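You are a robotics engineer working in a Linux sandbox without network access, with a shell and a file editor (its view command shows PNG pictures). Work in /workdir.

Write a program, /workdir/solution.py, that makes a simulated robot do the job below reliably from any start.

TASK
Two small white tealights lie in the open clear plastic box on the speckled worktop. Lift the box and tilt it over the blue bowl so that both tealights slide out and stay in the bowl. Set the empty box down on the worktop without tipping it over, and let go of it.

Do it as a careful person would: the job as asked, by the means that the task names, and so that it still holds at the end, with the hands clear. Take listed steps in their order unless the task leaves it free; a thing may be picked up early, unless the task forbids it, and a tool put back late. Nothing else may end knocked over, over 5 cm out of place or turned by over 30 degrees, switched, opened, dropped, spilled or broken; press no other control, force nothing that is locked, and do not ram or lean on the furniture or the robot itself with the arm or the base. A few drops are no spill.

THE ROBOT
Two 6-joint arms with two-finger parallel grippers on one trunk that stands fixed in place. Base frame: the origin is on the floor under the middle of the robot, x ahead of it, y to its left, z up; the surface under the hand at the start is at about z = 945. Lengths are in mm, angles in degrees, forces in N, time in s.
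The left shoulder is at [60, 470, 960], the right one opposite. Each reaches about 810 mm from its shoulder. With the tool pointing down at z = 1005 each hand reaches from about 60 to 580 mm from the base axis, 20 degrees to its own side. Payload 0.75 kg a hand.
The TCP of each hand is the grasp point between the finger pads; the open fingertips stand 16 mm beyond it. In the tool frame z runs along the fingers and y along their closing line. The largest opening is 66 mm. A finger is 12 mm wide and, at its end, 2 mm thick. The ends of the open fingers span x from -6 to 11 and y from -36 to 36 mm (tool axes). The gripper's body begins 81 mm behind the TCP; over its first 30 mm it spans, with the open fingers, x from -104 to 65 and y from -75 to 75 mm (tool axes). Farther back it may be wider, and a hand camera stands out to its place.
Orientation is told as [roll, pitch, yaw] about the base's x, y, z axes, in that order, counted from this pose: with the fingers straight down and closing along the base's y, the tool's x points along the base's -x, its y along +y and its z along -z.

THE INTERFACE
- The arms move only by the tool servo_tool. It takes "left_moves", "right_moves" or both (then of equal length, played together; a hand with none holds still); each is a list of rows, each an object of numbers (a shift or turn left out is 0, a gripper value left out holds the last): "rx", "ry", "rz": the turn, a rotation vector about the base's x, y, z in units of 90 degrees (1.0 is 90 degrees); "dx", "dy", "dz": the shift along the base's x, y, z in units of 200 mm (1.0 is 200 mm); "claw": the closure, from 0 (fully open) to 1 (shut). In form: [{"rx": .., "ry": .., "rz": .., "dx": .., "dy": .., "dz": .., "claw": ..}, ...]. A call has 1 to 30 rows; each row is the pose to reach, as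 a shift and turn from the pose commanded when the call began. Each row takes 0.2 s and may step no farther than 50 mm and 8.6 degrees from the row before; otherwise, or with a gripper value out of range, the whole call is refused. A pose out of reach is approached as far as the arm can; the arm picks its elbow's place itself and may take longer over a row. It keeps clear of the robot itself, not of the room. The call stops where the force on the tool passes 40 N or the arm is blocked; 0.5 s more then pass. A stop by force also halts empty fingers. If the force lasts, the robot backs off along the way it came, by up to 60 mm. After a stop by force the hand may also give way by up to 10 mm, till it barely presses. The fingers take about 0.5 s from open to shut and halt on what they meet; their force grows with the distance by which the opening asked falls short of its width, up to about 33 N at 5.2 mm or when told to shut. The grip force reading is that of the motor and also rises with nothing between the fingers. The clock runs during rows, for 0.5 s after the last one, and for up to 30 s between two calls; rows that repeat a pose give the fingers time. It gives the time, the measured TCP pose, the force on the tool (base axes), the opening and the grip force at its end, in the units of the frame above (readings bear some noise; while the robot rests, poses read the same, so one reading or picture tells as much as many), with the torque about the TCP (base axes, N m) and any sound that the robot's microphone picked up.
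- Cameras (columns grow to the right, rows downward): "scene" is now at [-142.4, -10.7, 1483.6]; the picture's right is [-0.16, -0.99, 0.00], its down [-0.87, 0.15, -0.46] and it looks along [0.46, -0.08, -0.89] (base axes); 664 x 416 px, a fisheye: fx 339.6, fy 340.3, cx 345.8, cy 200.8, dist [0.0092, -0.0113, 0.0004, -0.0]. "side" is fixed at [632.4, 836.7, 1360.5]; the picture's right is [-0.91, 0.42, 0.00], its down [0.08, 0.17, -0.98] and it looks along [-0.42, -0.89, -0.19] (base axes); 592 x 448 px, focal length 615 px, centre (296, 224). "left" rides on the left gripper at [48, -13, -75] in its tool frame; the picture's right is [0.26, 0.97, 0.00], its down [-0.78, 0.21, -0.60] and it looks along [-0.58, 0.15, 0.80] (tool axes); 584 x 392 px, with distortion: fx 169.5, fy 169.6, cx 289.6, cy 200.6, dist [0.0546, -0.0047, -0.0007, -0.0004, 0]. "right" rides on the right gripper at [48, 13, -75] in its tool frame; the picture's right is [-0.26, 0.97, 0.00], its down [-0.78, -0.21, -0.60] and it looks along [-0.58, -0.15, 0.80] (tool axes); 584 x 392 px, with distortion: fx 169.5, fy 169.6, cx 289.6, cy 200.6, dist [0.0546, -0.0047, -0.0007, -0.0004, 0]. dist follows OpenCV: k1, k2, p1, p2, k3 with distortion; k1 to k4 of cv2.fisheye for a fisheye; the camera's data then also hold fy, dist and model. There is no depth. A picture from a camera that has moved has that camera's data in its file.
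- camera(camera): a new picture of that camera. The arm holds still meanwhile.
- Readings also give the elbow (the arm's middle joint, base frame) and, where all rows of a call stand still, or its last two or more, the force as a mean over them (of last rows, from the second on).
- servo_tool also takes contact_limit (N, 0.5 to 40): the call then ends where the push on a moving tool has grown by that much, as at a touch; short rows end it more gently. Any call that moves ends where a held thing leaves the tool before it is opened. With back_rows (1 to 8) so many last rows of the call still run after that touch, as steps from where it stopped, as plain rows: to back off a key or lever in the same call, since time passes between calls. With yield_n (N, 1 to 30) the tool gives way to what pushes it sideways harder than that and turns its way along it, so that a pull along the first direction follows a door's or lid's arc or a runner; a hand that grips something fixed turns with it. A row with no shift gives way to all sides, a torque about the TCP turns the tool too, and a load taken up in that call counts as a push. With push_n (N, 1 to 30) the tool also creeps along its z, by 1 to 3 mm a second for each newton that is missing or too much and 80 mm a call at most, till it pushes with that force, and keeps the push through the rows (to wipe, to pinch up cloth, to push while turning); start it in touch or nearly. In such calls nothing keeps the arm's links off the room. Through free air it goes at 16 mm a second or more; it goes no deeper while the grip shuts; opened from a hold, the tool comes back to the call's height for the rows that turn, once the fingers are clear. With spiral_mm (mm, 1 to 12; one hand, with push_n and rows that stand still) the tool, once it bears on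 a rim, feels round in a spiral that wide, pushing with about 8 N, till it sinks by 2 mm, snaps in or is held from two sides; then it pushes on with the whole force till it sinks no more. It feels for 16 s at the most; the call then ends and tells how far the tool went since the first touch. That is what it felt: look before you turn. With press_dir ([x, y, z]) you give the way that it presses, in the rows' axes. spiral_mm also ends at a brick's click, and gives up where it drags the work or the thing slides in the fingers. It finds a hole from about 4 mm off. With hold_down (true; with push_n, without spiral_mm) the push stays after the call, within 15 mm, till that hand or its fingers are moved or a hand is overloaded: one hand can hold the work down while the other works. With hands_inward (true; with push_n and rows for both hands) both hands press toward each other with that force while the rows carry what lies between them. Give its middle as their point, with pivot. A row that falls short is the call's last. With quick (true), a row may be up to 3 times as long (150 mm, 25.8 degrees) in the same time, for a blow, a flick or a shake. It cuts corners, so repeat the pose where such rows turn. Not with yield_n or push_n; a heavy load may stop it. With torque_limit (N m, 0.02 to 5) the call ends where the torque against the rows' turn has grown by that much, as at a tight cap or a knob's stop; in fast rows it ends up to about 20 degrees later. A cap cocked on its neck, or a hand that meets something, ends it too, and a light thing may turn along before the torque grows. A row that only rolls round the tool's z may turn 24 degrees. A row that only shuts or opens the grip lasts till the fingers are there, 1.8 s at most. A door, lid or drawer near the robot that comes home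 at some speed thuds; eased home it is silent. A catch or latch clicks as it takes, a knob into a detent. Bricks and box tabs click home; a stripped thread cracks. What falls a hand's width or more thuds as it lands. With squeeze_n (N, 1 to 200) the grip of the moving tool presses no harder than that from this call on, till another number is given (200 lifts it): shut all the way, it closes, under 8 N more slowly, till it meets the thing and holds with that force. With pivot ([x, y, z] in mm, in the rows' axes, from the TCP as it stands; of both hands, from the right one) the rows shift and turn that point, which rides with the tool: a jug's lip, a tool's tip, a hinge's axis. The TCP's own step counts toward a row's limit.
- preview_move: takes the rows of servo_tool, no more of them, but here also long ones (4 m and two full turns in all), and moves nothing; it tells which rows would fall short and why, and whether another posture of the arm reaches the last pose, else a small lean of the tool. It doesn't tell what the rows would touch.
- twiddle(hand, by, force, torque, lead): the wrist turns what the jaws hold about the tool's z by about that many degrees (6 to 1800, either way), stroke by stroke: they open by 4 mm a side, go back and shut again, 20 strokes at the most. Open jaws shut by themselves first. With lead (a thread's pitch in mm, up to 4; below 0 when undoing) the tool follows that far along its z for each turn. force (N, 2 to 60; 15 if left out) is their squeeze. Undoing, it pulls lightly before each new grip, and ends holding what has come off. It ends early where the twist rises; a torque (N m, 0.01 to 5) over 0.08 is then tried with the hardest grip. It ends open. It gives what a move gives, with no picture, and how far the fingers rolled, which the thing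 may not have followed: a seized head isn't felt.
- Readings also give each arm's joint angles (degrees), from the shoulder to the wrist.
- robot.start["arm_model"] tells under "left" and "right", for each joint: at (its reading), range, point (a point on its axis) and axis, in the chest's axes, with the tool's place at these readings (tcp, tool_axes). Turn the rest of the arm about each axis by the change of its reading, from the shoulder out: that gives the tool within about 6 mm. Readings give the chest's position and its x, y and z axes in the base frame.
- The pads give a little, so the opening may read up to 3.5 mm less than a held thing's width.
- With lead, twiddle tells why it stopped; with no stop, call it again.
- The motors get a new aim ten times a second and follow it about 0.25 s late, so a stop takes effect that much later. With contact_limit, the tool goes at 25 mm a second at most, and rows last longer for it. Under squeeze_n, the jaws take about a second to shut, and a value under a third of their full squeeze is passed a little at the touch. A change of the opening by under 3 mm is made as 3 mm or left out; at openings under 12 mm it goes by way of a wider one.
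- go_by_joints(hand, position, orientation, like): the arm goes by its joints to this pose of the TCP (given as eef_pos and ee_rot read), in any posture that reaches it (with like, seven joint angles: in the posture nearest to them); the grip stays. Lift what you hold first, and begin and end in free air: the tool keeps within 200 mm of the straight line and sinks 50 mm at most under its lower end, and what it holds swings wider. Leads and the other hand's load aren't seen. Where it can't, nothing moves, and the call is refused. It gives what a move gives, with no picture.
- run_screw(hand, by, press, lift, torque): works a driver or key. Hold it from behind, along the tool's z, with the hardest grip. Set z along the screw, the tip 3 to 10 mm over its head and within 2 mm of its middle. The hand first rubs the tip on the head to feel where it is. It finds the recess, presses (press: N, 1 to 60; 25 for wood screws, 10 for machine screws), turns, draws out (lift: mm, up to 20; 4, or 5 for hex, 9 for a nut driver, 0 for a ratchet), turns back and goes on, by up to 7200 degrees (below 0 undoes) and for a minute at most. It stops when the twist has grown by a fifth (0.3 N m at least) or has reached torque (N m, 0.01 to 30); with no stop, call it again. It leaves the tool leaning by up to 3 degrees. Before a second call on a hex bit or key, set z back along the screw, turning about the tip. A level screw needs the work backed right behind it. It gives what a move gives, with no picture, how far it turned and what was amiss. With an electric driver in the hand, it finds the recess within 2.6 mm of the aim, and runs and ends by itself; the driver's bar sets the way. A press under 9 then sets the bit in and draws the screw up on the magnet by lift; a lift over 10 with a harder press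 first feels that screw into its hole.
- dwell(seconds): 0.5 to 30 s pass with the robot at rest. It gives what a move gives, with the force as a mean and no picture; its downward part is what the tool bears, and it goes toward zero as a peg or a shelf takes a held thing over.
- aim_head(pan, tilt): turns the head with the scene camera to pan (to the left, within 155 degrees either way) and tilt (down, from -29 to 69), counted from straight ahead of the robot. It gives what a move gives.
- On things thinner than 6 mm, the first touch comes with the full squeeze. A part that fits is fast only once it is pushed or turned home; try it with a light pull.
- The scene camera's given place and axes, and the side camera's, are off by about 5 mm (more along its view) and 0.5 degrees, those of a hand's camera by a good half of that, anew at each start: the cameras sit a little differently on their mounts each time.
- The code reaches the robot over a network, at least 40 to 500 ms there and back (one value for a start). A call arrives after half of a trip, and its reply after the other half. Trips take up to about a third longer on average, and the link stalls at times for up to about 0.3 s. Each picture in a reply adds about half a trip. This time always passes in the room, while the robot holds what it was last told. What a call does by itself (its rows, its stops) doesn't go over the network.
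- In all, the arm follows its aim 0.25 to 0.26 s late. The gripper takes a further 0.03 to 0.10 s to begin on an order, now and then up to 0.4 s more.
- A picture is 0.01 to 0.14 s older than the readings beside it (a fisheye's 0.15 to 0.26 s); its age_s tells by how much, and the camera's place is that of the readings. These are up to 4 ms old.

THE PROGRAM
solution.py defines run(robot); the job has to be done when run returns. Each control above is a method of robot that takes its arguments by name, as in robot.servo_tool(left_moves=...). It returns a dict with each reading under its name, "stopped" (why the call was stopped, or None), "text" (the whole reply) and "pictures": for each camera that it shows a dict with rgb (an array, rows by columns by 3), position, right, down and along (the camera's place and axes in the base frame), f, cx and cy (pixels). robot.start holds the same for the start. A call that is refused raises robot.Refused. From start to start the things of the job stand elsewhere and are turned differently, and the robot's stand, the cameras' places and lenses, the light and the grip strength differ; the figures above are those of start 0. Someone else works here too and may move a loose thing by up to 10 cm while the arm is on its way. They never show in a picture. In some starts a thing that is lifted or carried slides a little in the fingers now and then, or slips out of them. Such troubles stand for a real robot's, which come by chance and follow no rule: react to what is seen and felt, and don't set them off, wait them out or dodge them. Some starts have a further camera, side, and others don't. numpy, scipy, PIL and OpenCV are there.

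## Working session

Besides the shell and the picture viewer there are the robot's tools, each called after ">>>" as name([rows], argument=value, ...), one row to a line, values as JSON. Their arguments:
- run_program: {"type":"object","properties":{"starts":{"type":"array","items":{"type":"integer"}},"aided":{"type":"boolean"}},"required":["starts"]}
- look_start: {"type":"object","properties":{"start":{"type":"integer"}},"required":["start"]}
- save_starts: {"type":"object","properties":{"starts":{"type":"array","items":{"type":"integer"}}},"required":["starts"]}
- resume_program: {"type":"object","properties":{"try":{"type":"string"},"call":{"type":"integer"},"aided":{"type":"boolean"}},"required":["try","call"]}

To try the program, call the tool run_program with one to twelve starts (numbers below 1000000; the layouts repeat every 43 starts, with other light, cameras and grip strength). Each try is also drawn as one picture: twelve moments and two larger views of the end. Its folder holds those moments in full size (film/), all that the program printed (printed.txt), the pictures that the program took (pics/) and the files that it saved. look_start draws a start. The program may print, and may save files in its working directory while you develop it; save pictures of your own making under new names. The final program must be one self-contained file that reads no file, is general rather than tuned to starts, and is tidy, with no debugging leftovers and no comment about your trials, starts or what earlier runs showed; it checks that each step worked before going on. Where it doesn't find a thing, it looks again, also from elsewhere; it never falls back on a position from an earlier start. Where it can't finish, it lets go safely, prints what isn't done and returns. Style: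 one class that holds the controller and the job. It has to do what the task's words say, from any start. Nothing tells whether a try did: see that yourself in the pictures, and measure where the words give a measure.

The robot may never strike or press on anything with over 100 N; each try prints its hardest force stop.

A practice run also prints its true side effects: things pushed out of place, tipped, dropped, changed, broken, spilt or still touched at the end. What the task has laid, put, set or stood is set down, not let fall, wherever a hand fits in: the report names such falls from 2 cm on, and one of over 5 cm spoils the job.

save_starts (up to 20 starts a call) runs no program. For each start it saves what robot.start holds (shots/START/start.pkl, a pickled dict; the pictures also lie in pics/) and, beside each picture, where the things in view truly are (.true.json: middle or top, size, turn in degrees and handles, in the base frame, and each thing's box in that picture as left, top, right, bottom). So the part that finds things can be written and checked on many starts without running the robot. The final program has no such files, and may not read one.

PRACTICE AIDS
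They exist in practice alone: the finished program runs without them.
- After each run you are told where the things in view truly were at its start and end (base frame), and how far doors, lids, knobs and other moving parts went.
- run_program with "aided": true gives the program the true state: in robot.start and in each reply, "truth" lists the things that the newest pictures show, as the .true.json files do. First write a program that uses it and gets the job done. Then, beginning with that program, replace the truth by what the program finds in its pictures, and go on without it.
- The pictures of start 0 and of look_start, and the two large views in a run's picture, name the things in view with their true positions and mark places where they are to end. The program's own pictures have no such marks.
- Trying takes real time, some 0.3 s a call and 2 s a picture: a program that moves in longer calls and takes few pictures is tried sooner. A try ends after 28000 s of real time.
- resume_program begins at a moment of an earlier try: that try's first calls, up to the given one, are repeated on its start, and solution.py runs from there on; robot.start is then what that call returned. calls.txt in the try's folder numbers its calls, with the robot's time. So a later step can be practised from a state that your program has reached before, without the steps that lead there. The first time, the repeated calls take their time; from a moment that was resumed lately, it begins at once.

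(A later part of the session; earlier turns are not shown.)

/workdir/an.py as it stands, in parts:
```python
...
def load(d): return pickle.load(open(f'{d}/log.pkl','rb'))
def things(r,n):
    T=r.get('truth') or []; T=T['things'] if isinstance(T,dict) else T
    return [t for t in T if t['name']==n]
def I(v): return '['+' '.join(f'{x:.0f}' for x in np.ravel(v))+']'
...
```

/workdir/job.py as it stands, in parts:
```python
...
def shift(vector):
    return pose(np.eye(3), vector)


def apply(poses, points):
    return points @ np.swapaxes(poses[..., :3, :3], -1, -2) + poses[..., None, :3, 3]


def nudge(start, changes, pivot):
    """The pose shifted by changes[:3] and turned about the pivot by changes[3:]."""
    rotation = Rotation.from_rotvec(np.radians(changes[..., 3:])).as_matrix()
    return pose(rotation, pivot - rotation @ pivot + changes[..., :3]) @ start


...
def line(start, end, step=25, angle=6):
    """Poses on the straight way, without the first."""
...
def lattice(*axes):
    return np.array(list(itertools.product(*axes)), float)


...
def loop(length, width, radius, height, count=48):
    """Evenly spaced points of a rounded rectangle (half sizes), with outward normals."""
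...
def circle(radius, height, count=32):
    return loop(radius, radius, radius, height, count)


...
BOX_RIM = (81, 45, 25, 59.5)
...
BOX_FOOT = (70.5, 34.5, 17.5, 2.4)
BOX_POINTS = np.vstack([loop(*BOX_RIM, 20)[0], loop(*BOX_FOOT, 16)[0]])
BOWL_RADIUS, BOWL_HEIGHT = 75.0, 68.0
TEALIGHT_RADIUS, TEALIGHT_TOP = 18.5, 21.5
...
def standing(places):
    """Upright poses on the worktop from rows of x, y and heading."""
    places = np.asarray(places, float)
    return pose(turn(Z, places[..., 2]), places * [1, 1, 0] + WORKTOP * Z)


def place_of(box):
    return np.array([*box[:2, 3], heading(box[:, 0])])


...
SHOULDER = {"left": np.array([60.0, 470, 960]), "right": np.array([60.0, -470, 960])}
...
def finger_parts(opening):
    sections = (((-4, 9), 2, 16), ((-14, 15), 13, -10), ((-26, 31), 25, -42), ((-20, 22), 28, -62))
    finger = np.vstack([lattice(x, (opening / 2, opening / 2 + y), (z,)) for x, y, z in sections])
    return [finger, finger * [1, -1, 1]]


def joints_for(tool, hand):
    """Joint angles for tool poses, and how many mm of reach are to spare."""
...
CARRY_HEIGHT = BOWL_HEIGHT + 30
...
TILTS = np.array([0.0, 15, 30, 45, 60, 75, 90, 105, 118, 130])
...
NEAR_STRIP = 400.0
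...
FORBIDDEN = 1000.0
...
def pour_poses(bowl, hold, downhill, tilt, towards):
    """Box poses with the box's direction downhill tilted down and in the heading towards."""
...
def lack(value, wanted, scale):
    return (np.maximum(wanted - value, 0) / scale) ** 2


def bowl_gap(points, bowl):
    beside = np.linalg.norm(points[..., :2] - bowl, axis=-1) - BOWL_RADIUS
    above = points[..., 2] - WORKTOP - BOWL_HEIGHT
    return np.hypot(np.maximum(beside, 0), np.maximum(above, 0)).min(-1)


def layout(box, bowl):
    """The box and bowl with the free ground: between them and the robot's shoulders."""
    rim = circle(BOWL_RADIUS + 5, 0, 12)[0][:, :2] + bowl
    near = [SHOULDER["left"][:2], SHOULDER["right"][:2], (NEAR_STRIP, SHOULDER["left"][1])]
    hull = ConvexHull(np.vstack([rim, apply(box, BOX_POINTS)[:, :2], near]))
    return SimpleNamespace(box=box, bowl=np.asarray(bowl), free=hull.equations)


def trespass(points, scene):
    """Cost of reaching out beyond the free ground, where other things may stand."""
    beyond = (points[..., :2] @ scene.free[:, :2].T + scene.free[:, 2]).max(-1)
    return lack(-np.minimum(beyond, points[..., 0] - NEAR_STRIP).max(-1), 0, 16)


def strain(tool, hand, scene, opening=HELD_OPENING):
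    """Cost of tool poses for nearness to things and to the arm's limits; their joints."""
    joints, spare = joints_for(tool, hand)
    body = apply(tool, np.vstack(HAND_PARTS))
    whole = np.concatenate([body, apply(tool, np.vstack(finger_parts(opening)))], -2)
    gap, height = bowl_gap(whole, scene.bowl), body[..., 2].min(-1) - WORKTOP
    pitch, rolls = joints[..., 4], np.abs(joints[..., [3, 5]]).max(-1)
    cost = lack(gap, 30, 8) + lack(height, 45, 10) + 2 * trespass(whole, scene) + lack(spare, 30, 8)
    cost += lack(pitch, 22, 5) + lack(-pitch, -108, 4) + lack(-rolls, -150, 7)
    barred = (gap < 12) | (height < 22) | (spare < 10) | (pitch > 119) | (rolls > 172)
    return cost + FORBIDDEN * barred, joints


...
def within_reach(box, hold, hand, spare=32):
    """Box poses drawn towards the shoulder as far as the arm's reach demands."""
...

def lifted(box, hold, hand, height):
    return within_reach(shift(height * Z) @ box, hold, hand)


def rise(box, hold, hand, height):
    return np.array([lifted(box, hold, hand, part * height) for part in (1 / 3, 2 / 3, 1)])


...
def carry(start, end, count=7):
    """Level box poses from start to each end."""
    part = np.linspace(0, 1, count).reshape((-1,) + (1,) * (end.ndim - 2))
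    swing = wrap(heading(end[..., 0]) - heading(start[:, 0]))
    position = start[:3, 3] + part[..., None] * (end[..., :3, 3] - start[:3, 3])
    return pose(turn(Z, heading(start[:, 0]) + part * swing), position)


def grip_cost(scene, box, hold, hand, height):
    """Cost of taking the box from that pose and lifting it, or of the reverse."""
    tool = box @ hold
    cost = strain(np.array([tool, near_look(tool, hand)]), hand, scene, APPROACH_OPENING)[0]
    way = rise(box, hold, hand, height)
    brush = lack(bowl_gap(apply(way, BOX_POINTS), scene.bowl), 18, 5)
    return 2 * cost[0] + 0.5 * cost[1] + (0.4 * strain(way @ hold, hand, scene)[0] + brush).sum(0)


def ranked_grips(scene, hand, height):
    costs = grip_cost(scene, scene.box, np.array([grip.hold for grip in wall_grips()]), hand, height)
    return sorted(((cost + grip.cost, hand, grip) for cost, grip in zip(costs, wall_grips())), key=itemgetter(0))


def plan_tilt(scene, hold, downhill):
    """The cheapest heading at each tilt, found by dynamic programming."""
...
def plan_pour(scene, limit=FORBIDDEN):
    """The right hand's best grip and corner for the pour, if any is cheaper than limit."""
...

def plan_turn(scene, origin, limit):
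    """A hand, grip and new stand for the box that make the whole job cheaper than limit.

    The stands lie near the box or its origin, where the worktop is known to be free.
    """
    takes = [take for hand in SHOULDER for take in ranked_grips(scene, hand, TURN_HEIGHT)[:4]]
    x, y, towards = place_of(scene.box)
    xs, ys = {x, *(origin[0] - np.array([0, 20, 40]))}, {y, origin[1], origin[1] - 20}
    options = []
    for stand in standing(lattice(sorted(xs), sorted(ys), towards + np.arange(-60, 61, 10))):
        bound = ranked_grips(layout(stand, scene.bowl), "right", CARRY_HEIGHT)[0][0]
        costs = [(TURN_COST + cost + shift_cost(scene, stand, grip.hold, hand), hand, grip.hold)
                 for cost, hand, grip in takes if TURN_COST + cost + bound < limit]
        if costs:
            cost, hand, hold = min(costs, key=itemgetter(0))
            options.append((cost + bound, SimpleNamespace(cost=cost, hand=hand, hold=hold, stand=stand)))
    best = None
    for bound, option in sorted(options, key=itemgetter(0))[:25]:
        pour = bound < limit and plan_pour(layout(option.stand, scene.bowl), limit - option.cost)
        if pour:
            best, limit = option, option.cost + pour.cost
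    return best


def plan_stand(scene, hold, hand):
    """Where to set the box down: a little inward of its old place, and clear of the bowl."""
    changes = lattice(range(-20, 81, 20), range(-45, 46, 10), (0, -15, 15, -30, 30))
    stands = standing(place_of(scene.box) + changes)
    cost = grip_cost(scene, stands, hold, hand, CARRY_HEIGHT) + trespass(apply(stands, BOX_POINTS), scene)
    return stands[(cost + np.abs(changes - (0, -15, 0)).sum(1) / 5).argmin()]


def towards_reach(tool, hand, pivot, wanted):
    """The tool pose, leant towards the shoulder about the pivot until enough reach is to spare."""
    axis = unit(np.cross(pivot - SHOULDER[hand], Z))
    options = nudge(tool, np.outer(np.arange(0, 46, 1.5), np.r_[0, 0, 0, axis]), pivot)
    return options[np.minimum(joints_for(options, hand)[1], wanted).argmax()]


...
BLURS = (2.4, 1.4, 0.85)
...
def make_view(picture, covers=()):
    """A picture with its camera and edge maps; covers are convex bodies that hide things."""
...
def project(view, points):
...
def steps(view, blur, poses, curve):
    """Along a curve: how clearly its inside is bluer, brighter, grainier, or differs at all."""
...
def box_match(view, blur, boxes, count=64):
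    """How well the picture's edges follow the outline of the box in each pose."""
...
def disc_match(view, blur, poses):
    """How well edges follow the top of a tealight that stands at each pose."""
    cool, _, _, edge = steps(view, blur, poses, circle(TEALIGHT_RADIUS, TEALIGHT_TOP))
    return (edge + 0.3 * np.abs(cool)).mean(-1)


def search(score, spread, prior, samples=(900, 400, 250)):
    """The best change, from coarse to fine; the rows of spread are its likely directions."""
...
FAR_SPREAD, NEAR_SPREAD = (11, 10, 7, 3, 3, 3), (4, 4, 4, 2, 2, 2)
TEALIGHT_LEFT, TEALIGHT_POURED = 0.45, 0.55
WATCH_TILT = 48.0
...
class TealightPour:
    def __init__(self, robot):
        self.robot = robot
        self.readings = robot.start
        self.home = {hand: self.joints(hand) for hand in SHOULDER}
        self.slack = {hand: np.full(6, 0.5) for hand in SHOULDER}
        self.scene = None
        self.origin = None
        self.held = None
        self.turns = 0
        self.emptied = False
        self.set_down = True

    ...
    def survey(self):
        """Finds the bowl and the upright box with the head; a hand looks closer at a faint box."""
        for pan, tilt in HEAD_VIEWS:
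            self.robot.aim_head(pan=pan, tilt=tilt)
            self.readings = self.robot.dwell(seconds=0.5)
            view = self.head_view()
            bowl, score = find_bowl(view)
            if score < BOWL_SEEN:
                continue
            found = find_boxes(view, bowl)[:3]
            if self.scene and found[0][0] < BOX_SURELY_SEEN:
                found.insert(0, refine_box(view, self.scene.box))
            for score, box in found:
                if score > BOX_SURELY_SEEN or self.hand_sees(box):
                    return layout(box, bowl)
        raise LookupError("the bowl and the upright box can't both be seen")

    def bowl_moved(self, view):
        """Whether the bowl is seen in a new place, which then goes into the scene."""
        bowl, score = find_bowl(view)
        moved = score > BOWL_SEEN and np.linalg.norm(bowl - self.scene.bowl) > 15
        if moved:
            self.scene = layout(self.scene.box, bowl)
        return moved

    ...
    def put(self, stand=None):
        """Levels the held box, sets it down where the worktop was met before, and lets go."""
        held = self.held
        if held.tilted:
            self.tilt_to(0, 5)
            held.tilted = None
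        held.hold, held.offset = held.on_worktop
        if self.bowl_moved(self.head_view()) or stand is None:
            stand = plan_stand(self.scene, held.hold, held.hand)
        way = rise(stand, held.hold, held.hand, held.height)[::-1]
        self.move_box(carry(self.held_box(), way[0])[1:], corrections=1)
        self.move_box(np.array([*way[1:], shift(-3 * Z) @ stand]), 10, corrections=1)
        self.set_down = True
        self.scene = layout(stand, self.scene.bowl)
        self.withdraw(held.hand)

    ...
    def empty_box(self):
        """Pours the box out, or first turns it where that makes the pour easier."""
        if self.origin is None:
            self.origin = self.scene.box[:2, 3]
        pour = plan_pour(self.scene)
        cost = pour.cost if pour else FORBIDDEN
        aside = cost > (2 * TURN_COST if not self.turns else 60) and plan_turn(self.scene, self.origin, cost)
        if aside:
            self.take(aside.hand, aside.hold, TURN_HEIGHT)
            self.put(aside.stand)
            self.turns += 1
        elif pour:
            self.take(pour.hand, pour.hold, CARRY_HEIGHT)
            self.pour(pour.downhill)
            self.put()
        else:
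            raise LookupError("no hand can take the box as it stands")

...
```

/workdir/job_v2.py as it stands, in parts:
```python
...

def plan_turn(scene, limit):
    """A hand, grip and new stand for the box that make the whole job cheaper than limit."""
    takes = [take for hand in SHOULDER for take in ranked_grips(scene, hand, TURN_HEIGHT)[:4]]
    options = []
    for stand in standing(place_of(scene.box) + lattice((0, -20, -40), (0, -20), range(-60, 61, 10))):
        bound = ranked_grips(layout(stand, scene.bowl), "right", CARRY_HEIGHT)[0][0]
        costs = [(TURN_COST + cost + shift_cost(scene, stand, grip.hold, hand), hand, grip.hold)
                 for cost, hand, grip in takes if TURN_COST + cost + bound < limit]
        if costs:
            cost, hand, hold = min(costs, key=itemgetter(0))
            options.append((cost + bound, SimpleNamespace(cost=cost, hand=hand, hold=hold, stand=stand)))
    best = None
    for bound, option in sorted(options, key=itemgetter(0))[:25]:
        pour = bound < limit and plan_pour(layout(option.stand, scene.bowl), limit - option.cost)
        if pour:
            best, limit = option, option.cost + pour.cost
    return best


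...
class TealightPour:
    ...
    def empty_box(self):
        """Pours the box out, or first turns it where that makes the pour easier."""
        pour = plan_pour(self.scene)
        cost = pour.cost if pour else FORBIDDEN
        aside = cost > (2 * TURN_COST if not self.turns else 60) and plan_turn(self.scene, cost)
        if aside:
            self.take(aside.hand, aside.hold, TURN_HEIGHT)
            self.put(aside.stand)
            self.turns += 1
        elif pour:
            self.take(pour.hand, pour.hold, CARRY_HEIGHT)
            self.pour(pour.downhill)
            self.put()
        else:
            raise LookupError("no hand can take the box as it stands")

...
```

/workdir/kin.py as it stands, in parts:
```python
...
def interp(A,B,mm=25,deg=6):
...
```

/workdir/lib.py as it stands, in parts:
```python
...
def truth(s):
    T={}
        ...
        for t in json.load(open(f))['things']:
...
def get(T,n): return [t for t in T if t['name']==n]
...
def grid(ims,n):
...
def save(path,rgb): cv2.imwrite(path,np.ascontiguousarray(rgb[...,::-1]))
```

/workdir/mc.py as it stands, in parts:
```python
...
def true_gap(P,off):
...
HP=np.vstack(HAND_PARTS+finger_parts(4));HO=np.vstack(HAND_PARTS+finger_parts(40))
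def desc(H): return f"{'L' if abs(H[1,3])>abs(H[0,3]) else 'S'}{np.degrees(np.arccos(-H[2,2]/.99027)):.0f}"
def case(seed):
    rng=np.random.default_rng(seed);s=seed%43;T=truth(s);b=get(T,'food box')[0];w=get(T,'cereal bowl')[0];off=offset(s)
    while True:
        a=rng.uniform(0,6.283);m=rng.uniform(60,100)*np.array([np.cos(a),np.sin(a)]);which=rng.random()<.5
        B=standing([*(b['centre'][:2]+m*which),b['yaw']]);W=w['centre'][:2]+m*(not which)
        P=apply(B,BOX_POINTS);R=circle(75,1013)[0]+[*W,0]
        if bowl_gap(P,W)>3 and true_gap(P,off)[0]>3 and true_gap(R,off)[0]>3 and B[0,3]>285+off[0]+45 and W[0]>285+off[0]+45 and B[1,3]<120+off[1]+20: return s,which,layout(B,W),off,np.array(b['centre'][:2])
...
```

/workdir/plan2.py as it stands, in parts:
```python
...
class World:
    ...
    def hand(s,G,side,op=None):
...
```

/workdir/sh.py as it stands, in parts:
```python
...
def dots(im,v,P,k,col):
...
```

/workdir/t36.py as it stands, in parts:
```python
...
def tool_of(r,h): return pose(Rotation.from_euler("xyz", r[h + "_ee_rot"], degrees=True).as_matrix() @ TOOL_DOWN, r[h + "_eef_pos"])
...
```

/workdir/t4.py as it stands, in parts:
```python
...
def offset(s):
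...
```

View /workdir/runs/012_start218/film.png

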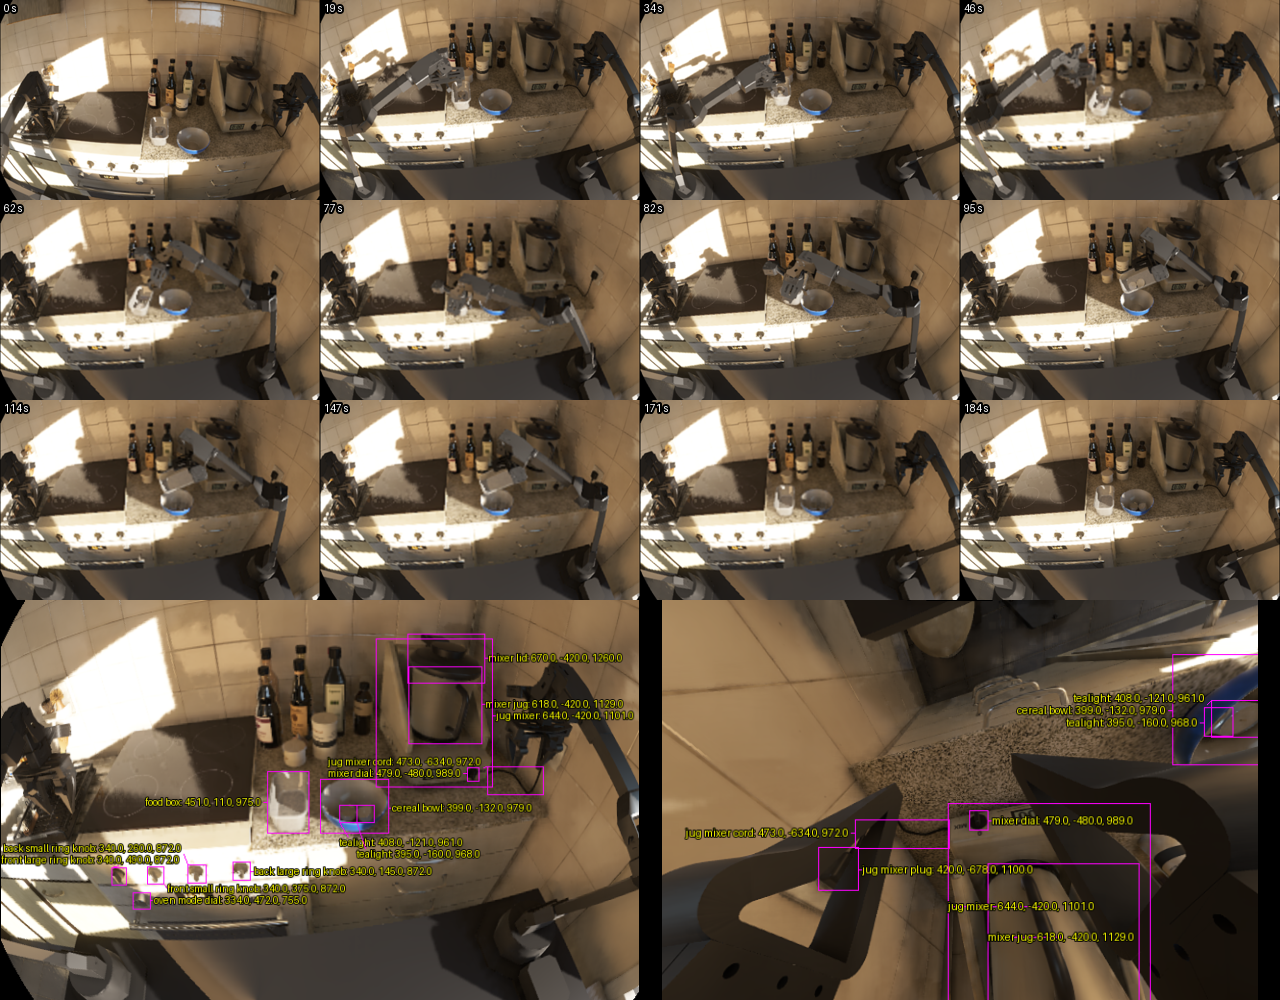

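```bash
cd /workdir && cat > t37.py <<'EOF'
from an import *
from sh import dots
ims=[]
for d,ks in (('runs/012_start220',(0,1)),('runs/012_start221',(0,1))):
    L=load(d);E=[]
    for e in L:
        if e['k']=='camera' and e['kw']['camera']!='scene': p=e['r']['pictures'][e['kw']['camera']]
        if e['k']=='fit_standing_box': E.append((p,e))
    for k in ks:
        p,e=E[k];v=make_view(p);G=nudge(e['a'][0],e['out'][0],e['a'][1]);K=1.5
        im=cv2.resize(p['rgb'],None,fx=K,fy=K,interpolation=cv2.INTER_CUBIC);dots(im,v,apply(G,np.vstack([loop(*BOX_RIM,48)[0],loop(*BOX_FOOT,32)[0]])),K,(0,255,0))
        u=(project(v,apply(G,np.array([[0,0,30.]]))[0])*K).astype(int);y=max(u[1]-170,0);ims.append(im[y:y+340,u[0]-170:u[0]+170]);print(d,k,I(e['out'][0]),round(e['out'][1],2))
for d in('runs/012_start218','runs/012_start221','runs/012_start249','runs/012_start220'):
    for e in load(d):
        if e['k']=='camera' and e['kw']['camera']!='scene': p=e['r']['pictures'][e['kw']['camera']]
        if e['k']=='tealight_in_box':
            v=make_view(p);im=p['rgb'].copy();box=e['a'][0];spots=box@shift(lattice(range(-56,57,2),range(-20,21,2),(0,)));sp=spots[disc_match(v,1.4,spots).argmax()]
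            dots(im,v,apply(box,BOX_POINTS),1,(0,255,0));dots(im,v,apply(sp,circle(18.5,21.5,16)[0]),1,(255,0,0));ims.append(im[:340,122:462]);break
save('v/m1.png',grid(ims,4))
L=load('runs/012_start218')
for e in L:
    if e['k']=='plan_turn': t=e['out'];sc=e['a'][0];print('stand',I(place_of(t.stand)),plan_pour(layout(t.stand,sc.bowl)).cost,plan_pour(layout(t.stand,sc.bowl)).hold[:3,2:].T.round(2).tolist())
    if e['k']=='plan_pour':
        sc=e['a'][0];h=e['out'].hold;w=np.array([lifted(sc.box,h,'right',z) for z in range(0,100,11)]);print(I(place_of(sc.box)),I(sc.bowl),I(bowl_gap(apply(w,BOX_POINTS),sc.bowl)),I(joints_for(sc.box@h,'right')[1]))
EOF
python t37.py
```

```text
runs/012_start220 0 [17 7 -13 2 7 4] 1.55
runs/012_start220 1 [11 4 -9 6 6 2] 0.85
runs/012_start221 0 [-9 4 -7 -2 -2 2] 1.99
runs/012_start221 1 [-10 11 -7 -3 -3 3] 1.23
[495 30 1] [407 -125] [20 16 18 20 15 9 4 11 22 33] [13]
stand [455 30 -19] 14.42162210178628 [[0.62, 0.11, -0.78], [-2.0, -39.5, 48.5]]
[455 27 160] [408 -125] [20 16 17 16 11 5 0 11 22 33] [14]
```

View /workdir/v/m1.png

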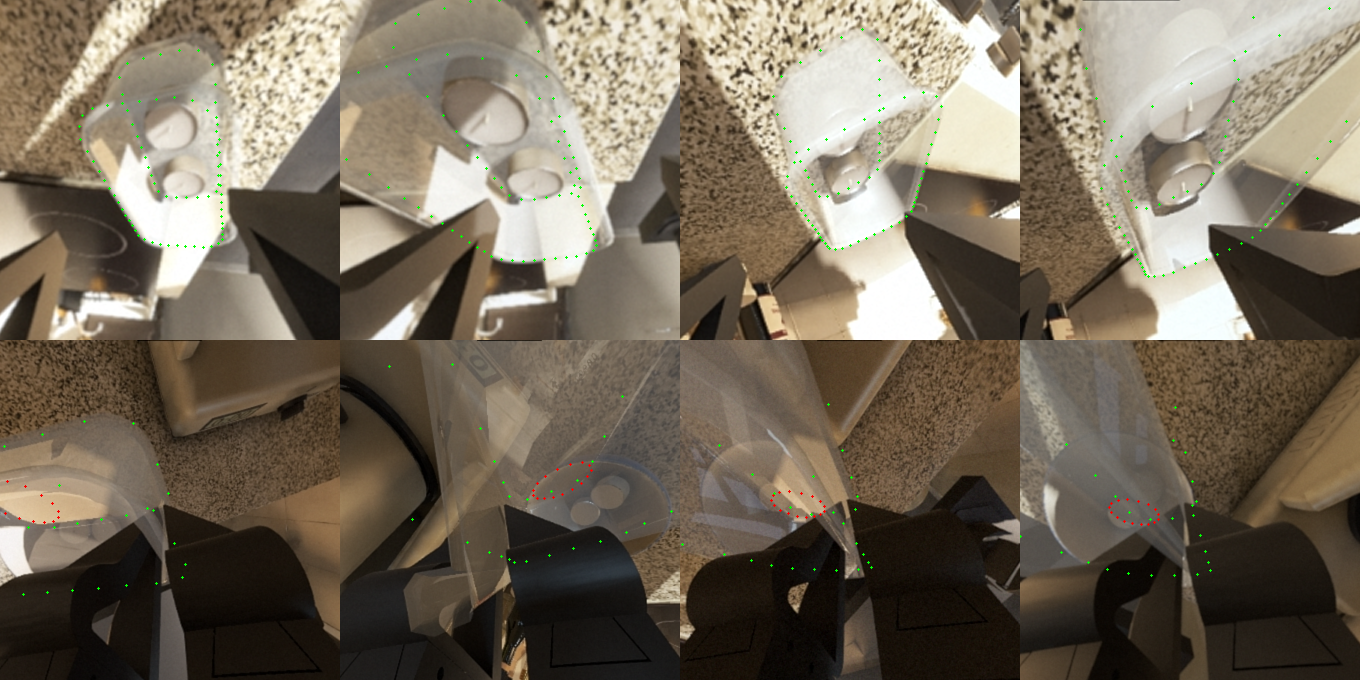

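```bash
cd /workdir && cat > t38.py <<'EOF'
from an import *
from t36 import tool_of
def inbox(view,box,w):
    def dm(blur,poses):
        st=steps(view,blur,poses,circle(TEALIGHT_RADIUS,TEALIGHT_TOP));e=st[3]+.3*np.abs(st[0])
        q=e.reshape(e.shape[:-1]+(4,8)).mean(-1);return (1-w)*q.mean(-1)+w*q.min(-1)
    spots=box@shift(lattice(range(-56,57,2),range(-20,21,2),(0,)));spots=spots[np.argsort(-dm(1.4,spots))[:6]]
    return max(search(lambda blur,c: dm(min(blur,1.4),nudge(s,c,s[:3,3])),np.diag([2.,2,2,3,3,3]),0.003,(100,100,60))[1] for s in spots)
R=[]
for d in sorted(glob.glob('runs/01[012]_*'))[int(sys.argv[1])::2]:
    P=[]
    for e in load(d):
        k=e['k']
        if k in('servo_tool','dwell'): last=e['r']
        if k=='follow': f=e
        if k=='camera' and e['kw']['camera']=='right' and e['who'][-2]=='pour': P.append((e['r']['pictures']['right'],last,f['held']['hold']))
    if len(P)<4: continue
    o=[]
    for p,r,h in (P[1],P[3]):
        T=tool_of(r,'right');v=make_view(p,[apply(T,x) for x in finger_parts(r['right_opening'])]);B=T@np.linalg.inv(P[3][2])
        o+=[inbox(v,B,0),inbox(v,B,.5)]
    R.append(o)
np.save(f'r{sys.argv[1]}.npy',R)
EOF
export OMP_NUM_THREADS=1; (python t38.py 0 & python t38.py 1; wait); python -c "
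import numpy as np
R=np.vstack([np.load('r0.npy'),np.load('r1.npy')]);print(np.round(np.sort(R,0).T,2))"
cat > t39.py <<'EOF'
from job import *
from lib import truth,get
from t4 import offset
from mc import true_gap,HP,HO,desc
import sys
def rep(sc,p,off):
    hd=plan_tilt(sc,p.hold,p.downhill)[1];tl=np.arange(0,131,5.);Ts=pour_poses(sc.bowl,p.hold,p.downhill,tl,np.interp(tl,TILTS,hd));w=rise(sc.box,p.hold,'right',CARRY_HEIGHT)
    fine=np.concatenate([line(a,b,5) for a,b in zip([sc.box,*w],w)]);A=np.concatenate([w,carry(w[-1],Ts[0]),Ts])
    return f"c{p.cost:.0f} {desc(p.hold)} sp{joints_for(sc.box@p.hold,'right')[1]:.0f} hb{bowl_gap(apply(sc.box@p.hold,HO),sc.bowl):.0f},{bowl_gap(apply(A@p.hold,HP),sc.bowl).min():.0f} bb{bowl_gap(apply(fine,BOX_POINTS),sc.bowl).min():.0f} o{true_gap(apply(np.array([sc.box,*A])@p.hold,HO),off)[0]:.0f},{true_gap(apply(A,BOX_POINTS),off)[0]:.0f}"
for s in (eval(sys.argv[2]) if len(sys.argv)>2 else range(43))[int(sys.argv[1])::2]:
    T=truth(s);b=get(T,'food box')[0];w=get(T,'cereal bowl')[0];off=offset(s)+[6,4]
    sc=layout(standing([*(b['centre'][:2]+np.array([6,4])),b['yaw']]),w['centre'][:2]+np.array([6,4]));p=plan_pour(sc);o=f'{s} '+(rep(sc,p,off) if p else 'none')
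    if not p or p.cost>24:
        r=plan_turn(sc,p.cost if p else FORBIDDEN)
        if r: s2=layout(r.stand,sc.bowl,sc.origin);o=f"{s} c{p.cost if p else 999:.0f} T{r.hand[0]}{r.cost:.0f} {np.round(place_of(r.stand)-place_of(sc.box)).astype(int).tolist()} "+rep(s2,plan_pour(s2),off)
    print(o)
EOF
```

```text
[[0.34 0.55 0.57 0.61 0.62 0.63 0.64 0.65 0.65 0.65 0.65 0.66 0.66 0.67
  0.67 0.67 0.68 0.68 0.68 0.68 0.68 0.69 0.69 0.71 0.71 0.71 0.79]
 [0.24 0.42 0.48 0.56 0.56 0.56 0.57 0.57 0.59 0.59 0.6  0.6  0.61 0.61
  0.61 0.62 0.62 0.62 0.64 0.65 0.65 0.65 0.66 0.66 0.66 0.68 0.77]
 [0.25 0.25 0.25 0.25 0.26 0.26 0.28 0.28 0.28 0.28 0.29 0.29 0.3  0.3
  0.3  0.3  0.31 0.31 0.32 0.32 0.32 0.33 0.35 0.36 0.38 0.42 0.46]
 [0.17 0.18 0.18 0.19 0.2  0.2  0.21 0.21 0.21 0.22 0.22 0.22 0.23 0.23
  0.24 0.24 0.25 0.25 0.27 0.27 0.27 0.27 0.28 0.29 0.36 0.39 0.39]]
```

```bash
cd /workdir && cp job.py job_v3.py && python - <<'EOF'
s=open('job.py').read()
def rep(a,b,n=1):
    global s
    assert s.count(a)>=1,a
    s=s.replace(a,b)
old=s[s.index("def layout(box, bowl)"):s.index("def trespass(")]
rep(old,'''def layout(box, bowl, origin=None):
    """The box, the bowl, where the box first stood, and the free ground from them to the robot."""
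    origin = box if origin is None else origin
    rim = circle(BOWL_RADIUS + 5, 0, 12)[0][:, :2] + bowl
    near = [SHOULDER["left"][:2], SHOULDER["right"][:2], (NEAR_STRIP, SHOULDER["left"][1])]
    hull = ConvexHull(np.vstack([rim, *apply(np.array([box, origin]), BOX_POINTS)[..., :2], near]))
    return SimpleNamespace(box=box, bowl=np.asarray(bowl), origin=origin, free=hull.equations)


def rearranged(scene, box=None, bowl=None):
    return layout(scene.box if box is None else box, scene.bowl if bowl is None else bowl, scene.origin)


''')
rep('''def lifted(box, hold, hand, height):
    return within_reach(shift(height * Z) @ box, hold, hand)


def rise(box, hold, hand, height):
    return np.array([lifted(box, hold, hand, part * height) for part in (1 / 3, 2 / 3, 1)])
''','''def lifted(box, hold, hand, height, spare=32):
    return within_reach(shift(height * Z) @ box, hold, hand, spare)


def rise(box, hold, hand, height):
    """The way up, as straight as the arm's reach allows."""
    parts = ((0.25, 16), (0.5, 18), (0.72, 20), (1, 32))
    return np.array([lifted(box, hold, hand, part * height, spare) for part, spare in parts])
''')
rep('''    brush = lack(bowl_gap(apply(way, BOX_POINTS), scene.bowl), 18, 5)
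    return 2 * cost[0] + 0.5 * cost[1] + (0.4 * strain(way @ hold, hand, scene)[0] + brush).sum(0)
''','''    brush = lack(bowl_gap(apply(way, BOX_POINTS), scene.bowl).min(0), 18, 2)
    return 2 * cost[0] + 0.5 * cost[1] + 0.25 * strain(way @ hold, hand, scene)[0].sum(0) + brush
''')
rep("    cost = lack(gap, 30, 8) + lack(height, 45, 10) + 2 * trespass(whole, scene) + lack(spare, 30, 8)\n    cost += lack(pitch, 22, 5)",
    "    cost = lack(gap, 30, 8) + lack(gap, 18, 2) + lack(height, 45, 10) + 2 * trespass(whole, scene)\n    cost += lack(spare, 30, 8) + lack(pitch, 22, 5)")
rep("barred = (gap < 12)","barred = (gap < 9)")
rep("def plan_turn(scene, origin, limit):","def plan_turn(scene, limit):")
rep('''    x, y, towards = place_of(scene.box)
    xs, ys = {x, *(origin[0] - np.array([0, 20, 40]))}, {y, origin[1], origin[1] - 20}
''','''    (x, y, towards), (first_x, first_y, _) = place_of(scene.box), place_of(scene.origin)
    xs, ys = {x, first_x, first_x - 20, first_x - 40}, {y, first_y + 15, first_y, first_y - 20}
''')
rep("ranked_grips(layout(stand, scene.bowl),","ranked_grips(rearranged(scene, stand),")
rep("plan_pour(layout(option.stand, scene.bowl),","plan_pour(rearranged(scene, option.stand),")
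old=s[s.index("def plan_stand("):s.index("def towards_reach(")]
rep(old,'''def plan_stand(scene, hold, hand):
    """Where to set the box down: a little inward of its origin, and clear of the bowl."""
    here = place_of(scene.box)
    wanted = np.array([scene.origin[0, 3], scene.origin[1, 3] - 15, here[2]])
    changes = lattice(range(-20, 61, 20), range(-30, 61, 10), (0, -15, 15, -30, 30))
    places = np.vstack([wanted + changes, here])
    stands = standing(places)
    cost = grip_cost(scene, stands, hold, hand, CARRY_HEIGHT) + trespass(apply(stands, BOX_POINTS), scene)
    return stands[(cost + np.abs(places - wanted).sum(1) / 5).argmin()]


''')
rep("        self.origin = None\n","")
rep('''        if self.origin is None:
            self.origin = self.scene.box[:2, 3]
''','')
rep("plan_turn(self.scene, self.origin, cost)","plan_turn(self.scene, cost)")
rep("                    return layout(box, bowl)\n","                    return layout(box, bowl, self.scene and self.scene.origin)\n")
rep("self.scene = layout(self.scene.box, bowl)","self.scene = rearranged(self.scene, bowl=bowl)")
rep("self.scene = layout(stand, self.scene.bowl)","self.scene = rearranged(self.scene, stand)")
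rep("TEALIGHT_LEFT, TEALIGHT_POURED = 0.45, 0.55","TEALIGHT_LEFT, TEALIGHT_POURED = 0.5, 0.55")
open('job.py','w').write(s)
EOF
export OMP_NUM_THREADS=1; time (python t39.py 0 >o0.txt & python t39.py 1 >o1.txt; wait); sort -n o0.txt o1.txt
```

```text
0 c4 L38 sp81 hb35,32 bb52 o90,55
1 c77 Tl12 [0, 0, 20] c4 L38 sp46 hb72,32 bb81 o98,52
2 c999 Tl14 [-20, 0, 30] c7 L45 sp28 hb33,38 bb81 o97,52
3 c38 Tl16 [-40, 15, -10] c10 L38 sp29 hb18,32 bb37 o142,97
4 c7 L45 sp52 hb98,38 bb95 o51,22
5 c14 L30 sp41 hb37,38 bb54 o116,57
6 c16 L38 sp42 hb22,32 bb89 o69,38
7 c4 L38 sp117 hb56,32 bb88 o93,67
8 c93 Tr22 [-40, -20, 20] c22 L30 sp25 hb45,38 bb14 o133,79
9 c9 L38 sp89 hb18,32 bb64 o77,44
10 c8 L45 sp60 hb107,38 bb142 o45,13
11 c6 L38 sp44 hb24,32 bb64 o54,37
12 c47 Tl14 [-20, 0, -60] c8 L38 sp41 hb26,32 bb77 o61,30
13 c41 Tr14 [-20, 0, -30] c22 L45 sp49 hb20,38 bb93 o73,35
14 c4 L38 sp88 hb30,32 bb59 o112,71
15 c8 L45 sp40 hb85,38 bb49 o63,40
16 c6 L38 sp33 hb24,32 bb50 o130,93
17 c18 L45 sp12 hb88,38 bb40 o68,37
18 c24 Tl14 [0, 0, 20] c4 L38 sp42 hb58,32 bb58 o132,75
19 c6 L38 sp41 hb85,32 bb56 o66,35
20 c6 L38 sp26 hb67,32 bb84 o94,59
21 c999 Tl13 [0, 0, 40] c10 L45 sp51 hb76,38 bb77 o61,30
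22 c9 L45 sp73 hb21,38 bb49 o72,49
23 c7 S20 sp119 hb47,28 bb50 o51,65
24 c999 Tl19 [-40, -20, -30] c24 L30 sp20 hb29,38 bb23 o67,27
25 c5 L38 sp33 hb38,32 bb49 o85,54
26 c34 Tl13 [0, 0, -20] c13 L30 sp59 hb27,38 bb31 o76,22
27 c999 Tl20 [-40, -20, -40] c26 L38 sp27 hb82,50 bb86 o106,38
28 c20 S20 sp33 hb28,27 bb48 o117,58
29 c113 Tl13 [0, 0, 20] c4 L38 sp45 hb39,32 bb46 o65,37
30 c4 L38 sp111 hb81,32 bb45 o69,47
31 c999 Tl17 [-40, -20, -20] c45 L38 sp31 hb41,50 bb34 o85,38
32 c28 L30 sp15 hb64,38 bb38 o67,27
33 c4 L38 sp61 hb36,32 bb88 o81,35
34 c15 L30 sp38 hb51,38 bb66 o57,22
35 c5 L38 sp97 hb25,32 bb51 o54,27
36 c14 L30 sp39 hb32,38 bb41 o72,39
37 c5 L38 sp78 hb39,32 bb66 o77,48
38 c97 Tr22 [-40, 0, -10] c25 L45 sp51 hb32,38 bb100 o62,22
39 c22 S20 sp29 hb25,27 bb16 o98,36
40 c17 L30 sp18 hb95,22 bb16 o72,34
41 c999 Tl12 [0, 0, -60] c10 S20 sp30 hb34,28 bb48 o95,68
42 c17 S20 sp30 hb23,27 bb35 o134,66
real	0m46.172s
user	1m20.717s
sys	0m9.579s
```

```bash
cd /workdir && cat > t40.py <<'EOF'
from an import *
from t36 import tool_of
for d in sorted(glob.glob('runs/01[0-9]_*')):
    P=[]
    for e in load(d):
        k=e['k']
        if k in('servo_tool','dwell'): last=e['r']
        if k=='camera' and things(e['r'],'food box') and last['right_opening']<9 if k=='camera' and 'survey' not in e['who'] else False:
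            t=things(e['r'],'food box')[0];T=tool_of(last,'right');P.append((T[:3,:3].T@(np.array(t['centre'])-T[:3,3]),e['who'][-2]))
    if len(P)>3:
        A=np.array([p[0] for p in P]);m=np.abs(A-A[0]).max()
        if m>9: print(d[5:],*[I(a-A[0])+p[1][:3] for a,p in zip(A,P)][1:])
        else: print(d[5:],'ok',round(m),end='; ')
EOF
python t40.py
```

```text
010_start117 ok 5; 010_start124 [-3 2 -3]pou [-3 1 -3]pou [-4 1 -2]pou [-4 1 -3]pou [-7 2 -4]pou [-18 2 -9]pou
010_start130 ok 1; 011_start174 [3 4 2]pou [2 4 2]pou [2 7 3]pou [2 6 3]pou [1 12 7]pou [2 7 4]pou [1 -1 5]put
011_start176 ok 6; 011_start180 ok 6; 011_start182 ok 4; 011_start184 [1 4 -2]pou [0 4 -3]pou [1 7 -1]pou [0 6 -2]pou [-1 12 5]pou [-0 7 0]pou [-0 -1 1]put
011_start191 [8 2 -6]pou [7 2 -7]pou [11 5 -5]pou [11 5 -5]pou [13 13 -1]pou [11 6 -5]pou [4 1 0]put
011_start192 [-0 6 -2]pou [-0 6 -2]pou [-1 9 3]pou [-1 9 3]pou [-5 16 10]pou [-1 9 4]pou [0 1 -1]put
011_start194 [-7 -4 -3]pou [-7 -4 -3]pou [-9 -6 0]pou [-9 -6 -1]pou [-12 -10 -3]pou [-11 -5 -1]pou [-8 -1 -6]put
011_start195 ok 7; 011_start197 [1 6 -4]pou [1 7 -4]pou [0 9 -1]pou [0 9 -1]pou [-3 16 6]pou [-0 9 0]pou [0 1 -2]put
011_start200 [3 -0 -2]pou [2 0 -2]pou [5 -1 -6]pou [5 -1 -6]pou [10 1 -13]pou [3 -0 -6]pou [0 -1 -1]put
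011_start201 ok 2; 012_start218 ok 7; 012_start220 ok 6; 012_start221 [5 2 5]pou [5 2 3]pou [5 6 7]pou [5 6 7]pou [3 15 14]pou [2 6 5]pou [2 -3 6]put
012_start222 ok 8; 012_start224 ok 5; 012_start226 ok 7; 012_start229 ok 7; 012_start241 ok 6; 012_start245 [2 -7 1]pou [2 -7 1]pou [6 -11 -3]pou [6 -11 -3]pou [9 -21 -12]pou [6 -9 -1]pou [-1 5 -3]put
012_start247 [-6 6 -2]pou [-6 6 -2]pou [-10 6 4]pou [-10 6 4]pou [-18 8 18]pou [-9 7 6]pou [-9 -0 -7]put
012_start248 [-8 -1 -5]pou [-10 -2 -5]pou [-6 -4 -8]pou [-6 -4 -8]pou [-2 -9 -15]pou [-6 -3 -7]pou [-9 3 -4]put
012_start249 [-1 -1 -4]pou [-2 -1 -4]pou [-1 1 -9]pou [-1 1 -9]pou [4 1 -17]pou [-3 1 -8]pou [-6 -1 -3]put
```

```bash
cd /workdir && cp ds.pkl ds_old.pkl && export OMP_NUM_THREADS=1 && python ds.py | grep -v "^009_start117\|^010_start142" && cat > t41.py <<'EOF'
from tr import *
from sh import dots
S=pickle.load(open('ds.pkl','rb'));ims=[]
for s in S:
    if s['name'].startswith('012_start220') and s['kind']!='head':
        v=make_view(s['p'],s['covers']);spots=shift(np.array([[30.0,0,0],[-30,0,0]]));tcp=s['tcp']
        for prior in(.004,.03):
            def score(blur,c):
                B=nudge(s['true'],c,tcp);return box_match(v,blur,B)+.4*disc_match(v,blur,B[:,None]@spots).sum(-1)
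            c,val=search(score,np.diag([5.,5,5,2.5,2.5,2.5]),prior,(1500,800,400));G=nudge(s['true'],c,tcp);print(s['name'],prior,I(c),score(.85,c[None]).round(2).tolist(),I(s['err']),s['score'])
        K=3;im=cv2.resize(s['p']['rgb'],None,fx=K,fy=K,interpolation=cv2.INTER_CUBIC);P=np.vstack([loop(*BOX_RIM,48)[0],loop(*BOX_FOOT,32)[0]])
        dots(im,v,apply(G,P),K,(0,200,0));dots(im,v,apply(s['box'],P),K,(255,0,0))
        u=(project(v,apply(G,np.array([[0,0,30.]]))[0])*K).astype(int);y=max(u[1]-330,0);ims.append(im[y:y+600,u[0]-330:u[0]+330])
save('v/m1.png',grid(ims,2))
EOF
python t41.py
```

```text
head 142 [1.1, 1.66, 1.95, 2.31]
far 75 [1.1, 1.54, 1.94, 2.51]
[2.1, -2.1, -0.2, 0.6, 0.3, -0.4] [12.4, 8.6, 5.2, 2.2, 2.7, 1.9]
near 57 [0.85, 1.22, 1.59, 2.2]
[0.3, -0.5, -1.4, 0.4, -0.1, -0.0] [4.3, 5.2, 4.8, 2.2, 2.2, 1.7]
near 009_start124.6 1.19 [1 4 -4 -0 -1 -0]
near 009_start124.8 1.17 [2 4 -5 0 -0 -0]
near 009_start124.10 1.13 [2 4 -6 1 0 0]
near 010_start124.6 0.97 [-1 -1 -2 0 1 -2]
near 011_start180.6 1.07 [6 2 1 3 1 -1]
far 011_start180.8 1.3 [68 -45 -10 5 8 -4]
far 011_start180.9 1.31 [72 -45 -6 6 10 -6]
far 011_start195.6 1.1 [3 -2 -4 6 1 1]
near 012_start220.3 0.85 [14 7 -10 6 6 1]
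012_start220.2 0.004 [6 -7 4 1 2 2] [1.82] [21 6 -13 2 7 2] 1.5462296736773902
012_start220.2 0.03 [4 -7 4 1 1 1] [1.8] [21 6 -13 2 7 2] 1.5462296736773902
012_start220.3 0.004 [3 -6 3 2 -0 2] [1.68] [14 7 -10 6 6 1] 0.847141630313923
012_start220.3 0.03 [3 -6 3 2 -0 2] [1.68] [14 7 -10 6 6 1] 0.847141630313923
```

```bash
cd /workdir && cat > t42.py <<'EOF'
from tr import *
import time
S=[s for s in pickle.load(open('ds.pkl','rb')) if s['kind']=='far'];part=int(sys.argv[1]);rng=np.random.default_rng(part)
def srch(score,spread,prior,samples,blurs,seed):
    random=np.random.default_rng(seed);size=len(spread);best=np.zeros(size)
    for blur,count,width in zip(blurs,samples,(1.2,.45,.2)):
        mean,cov=best,width**2*np.eye(size)
        for _ in range(5):
            trials=np.vstack([best,random.multivariate_normal(mean,cov,count)]);values=score(blur,trials@spread)-prior*(trials**2).sum(-1)
            elite=trials[np.argsort(-values)[:count//12]];best,mean,cov=elite[0],elite.mean(0),.3*cov+.7*np.cov(elite.T)
    return best@spread,score(.85,(best@spread)[None])[0]
R=[]
hard=[s for s in S if s['score']<1.85 and s['full']]
for s in hard[part::2]:
    v=make_view(s['p'],s['covers']);spots=shift(np.array([[30.0,0,0],[-30,0,0]]));tcp=s['tcp']
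    for t in range(3):
        B0=standing(place_of(s['true'])+rng.normal(size=3)*[10,8,1.5]+[4,2,0])
        def score(blur,c):
            B=nudge(B0,c,tcp);return box_match(v,blur,B)+.4*disc_match(v,blur,B[:,None]@spots).sum(-1)
        sp=np.diag([11.,10,7,3,3,3]);sp2=np.diag([11.,10,5,2.5,2.5,2.5])
        R.append([srch(score,sp,.004,(900,400,250),BLURS,0)[1],srch(score,sp2,.015,(900,400,250),BLURS,0)[1],srch(score,sp2,.015,(900,400,250),(1.4,1.4,.85),1)[1]]+[srch(score,sp2,.015,(360,180,120),BLURS,k)[1] for k in range(2,5)])
np.save(f'r{part}.npy',R)
EOF
export OMP_NUM_THREADS=1; time (python t42.py 0 & python t42.py 1; wait); python -c "
import numpy as np
R=np.vstack([np.load('r0.npy'),np.load('r1.npy')]);b=R.reshape(-1,3,6).max((1,2)).repeat(3)[:,None];D=b-R
print(len(R),(D>.12).sum(0),'1|2',(D[:,1:3].min(1)>.12).sum(),'3small',(D[:,3:].min(1)>.12).sum(),np.round(D.mean(0),3))"
```

```text
39 [3 0 1 1 0 2] 1|2 0 3small 0 [0.019 0.015 0.016 0.02  0.021 0.019]
real	1m27.423s
user	2m40.335s
sys	0m0.561s
```

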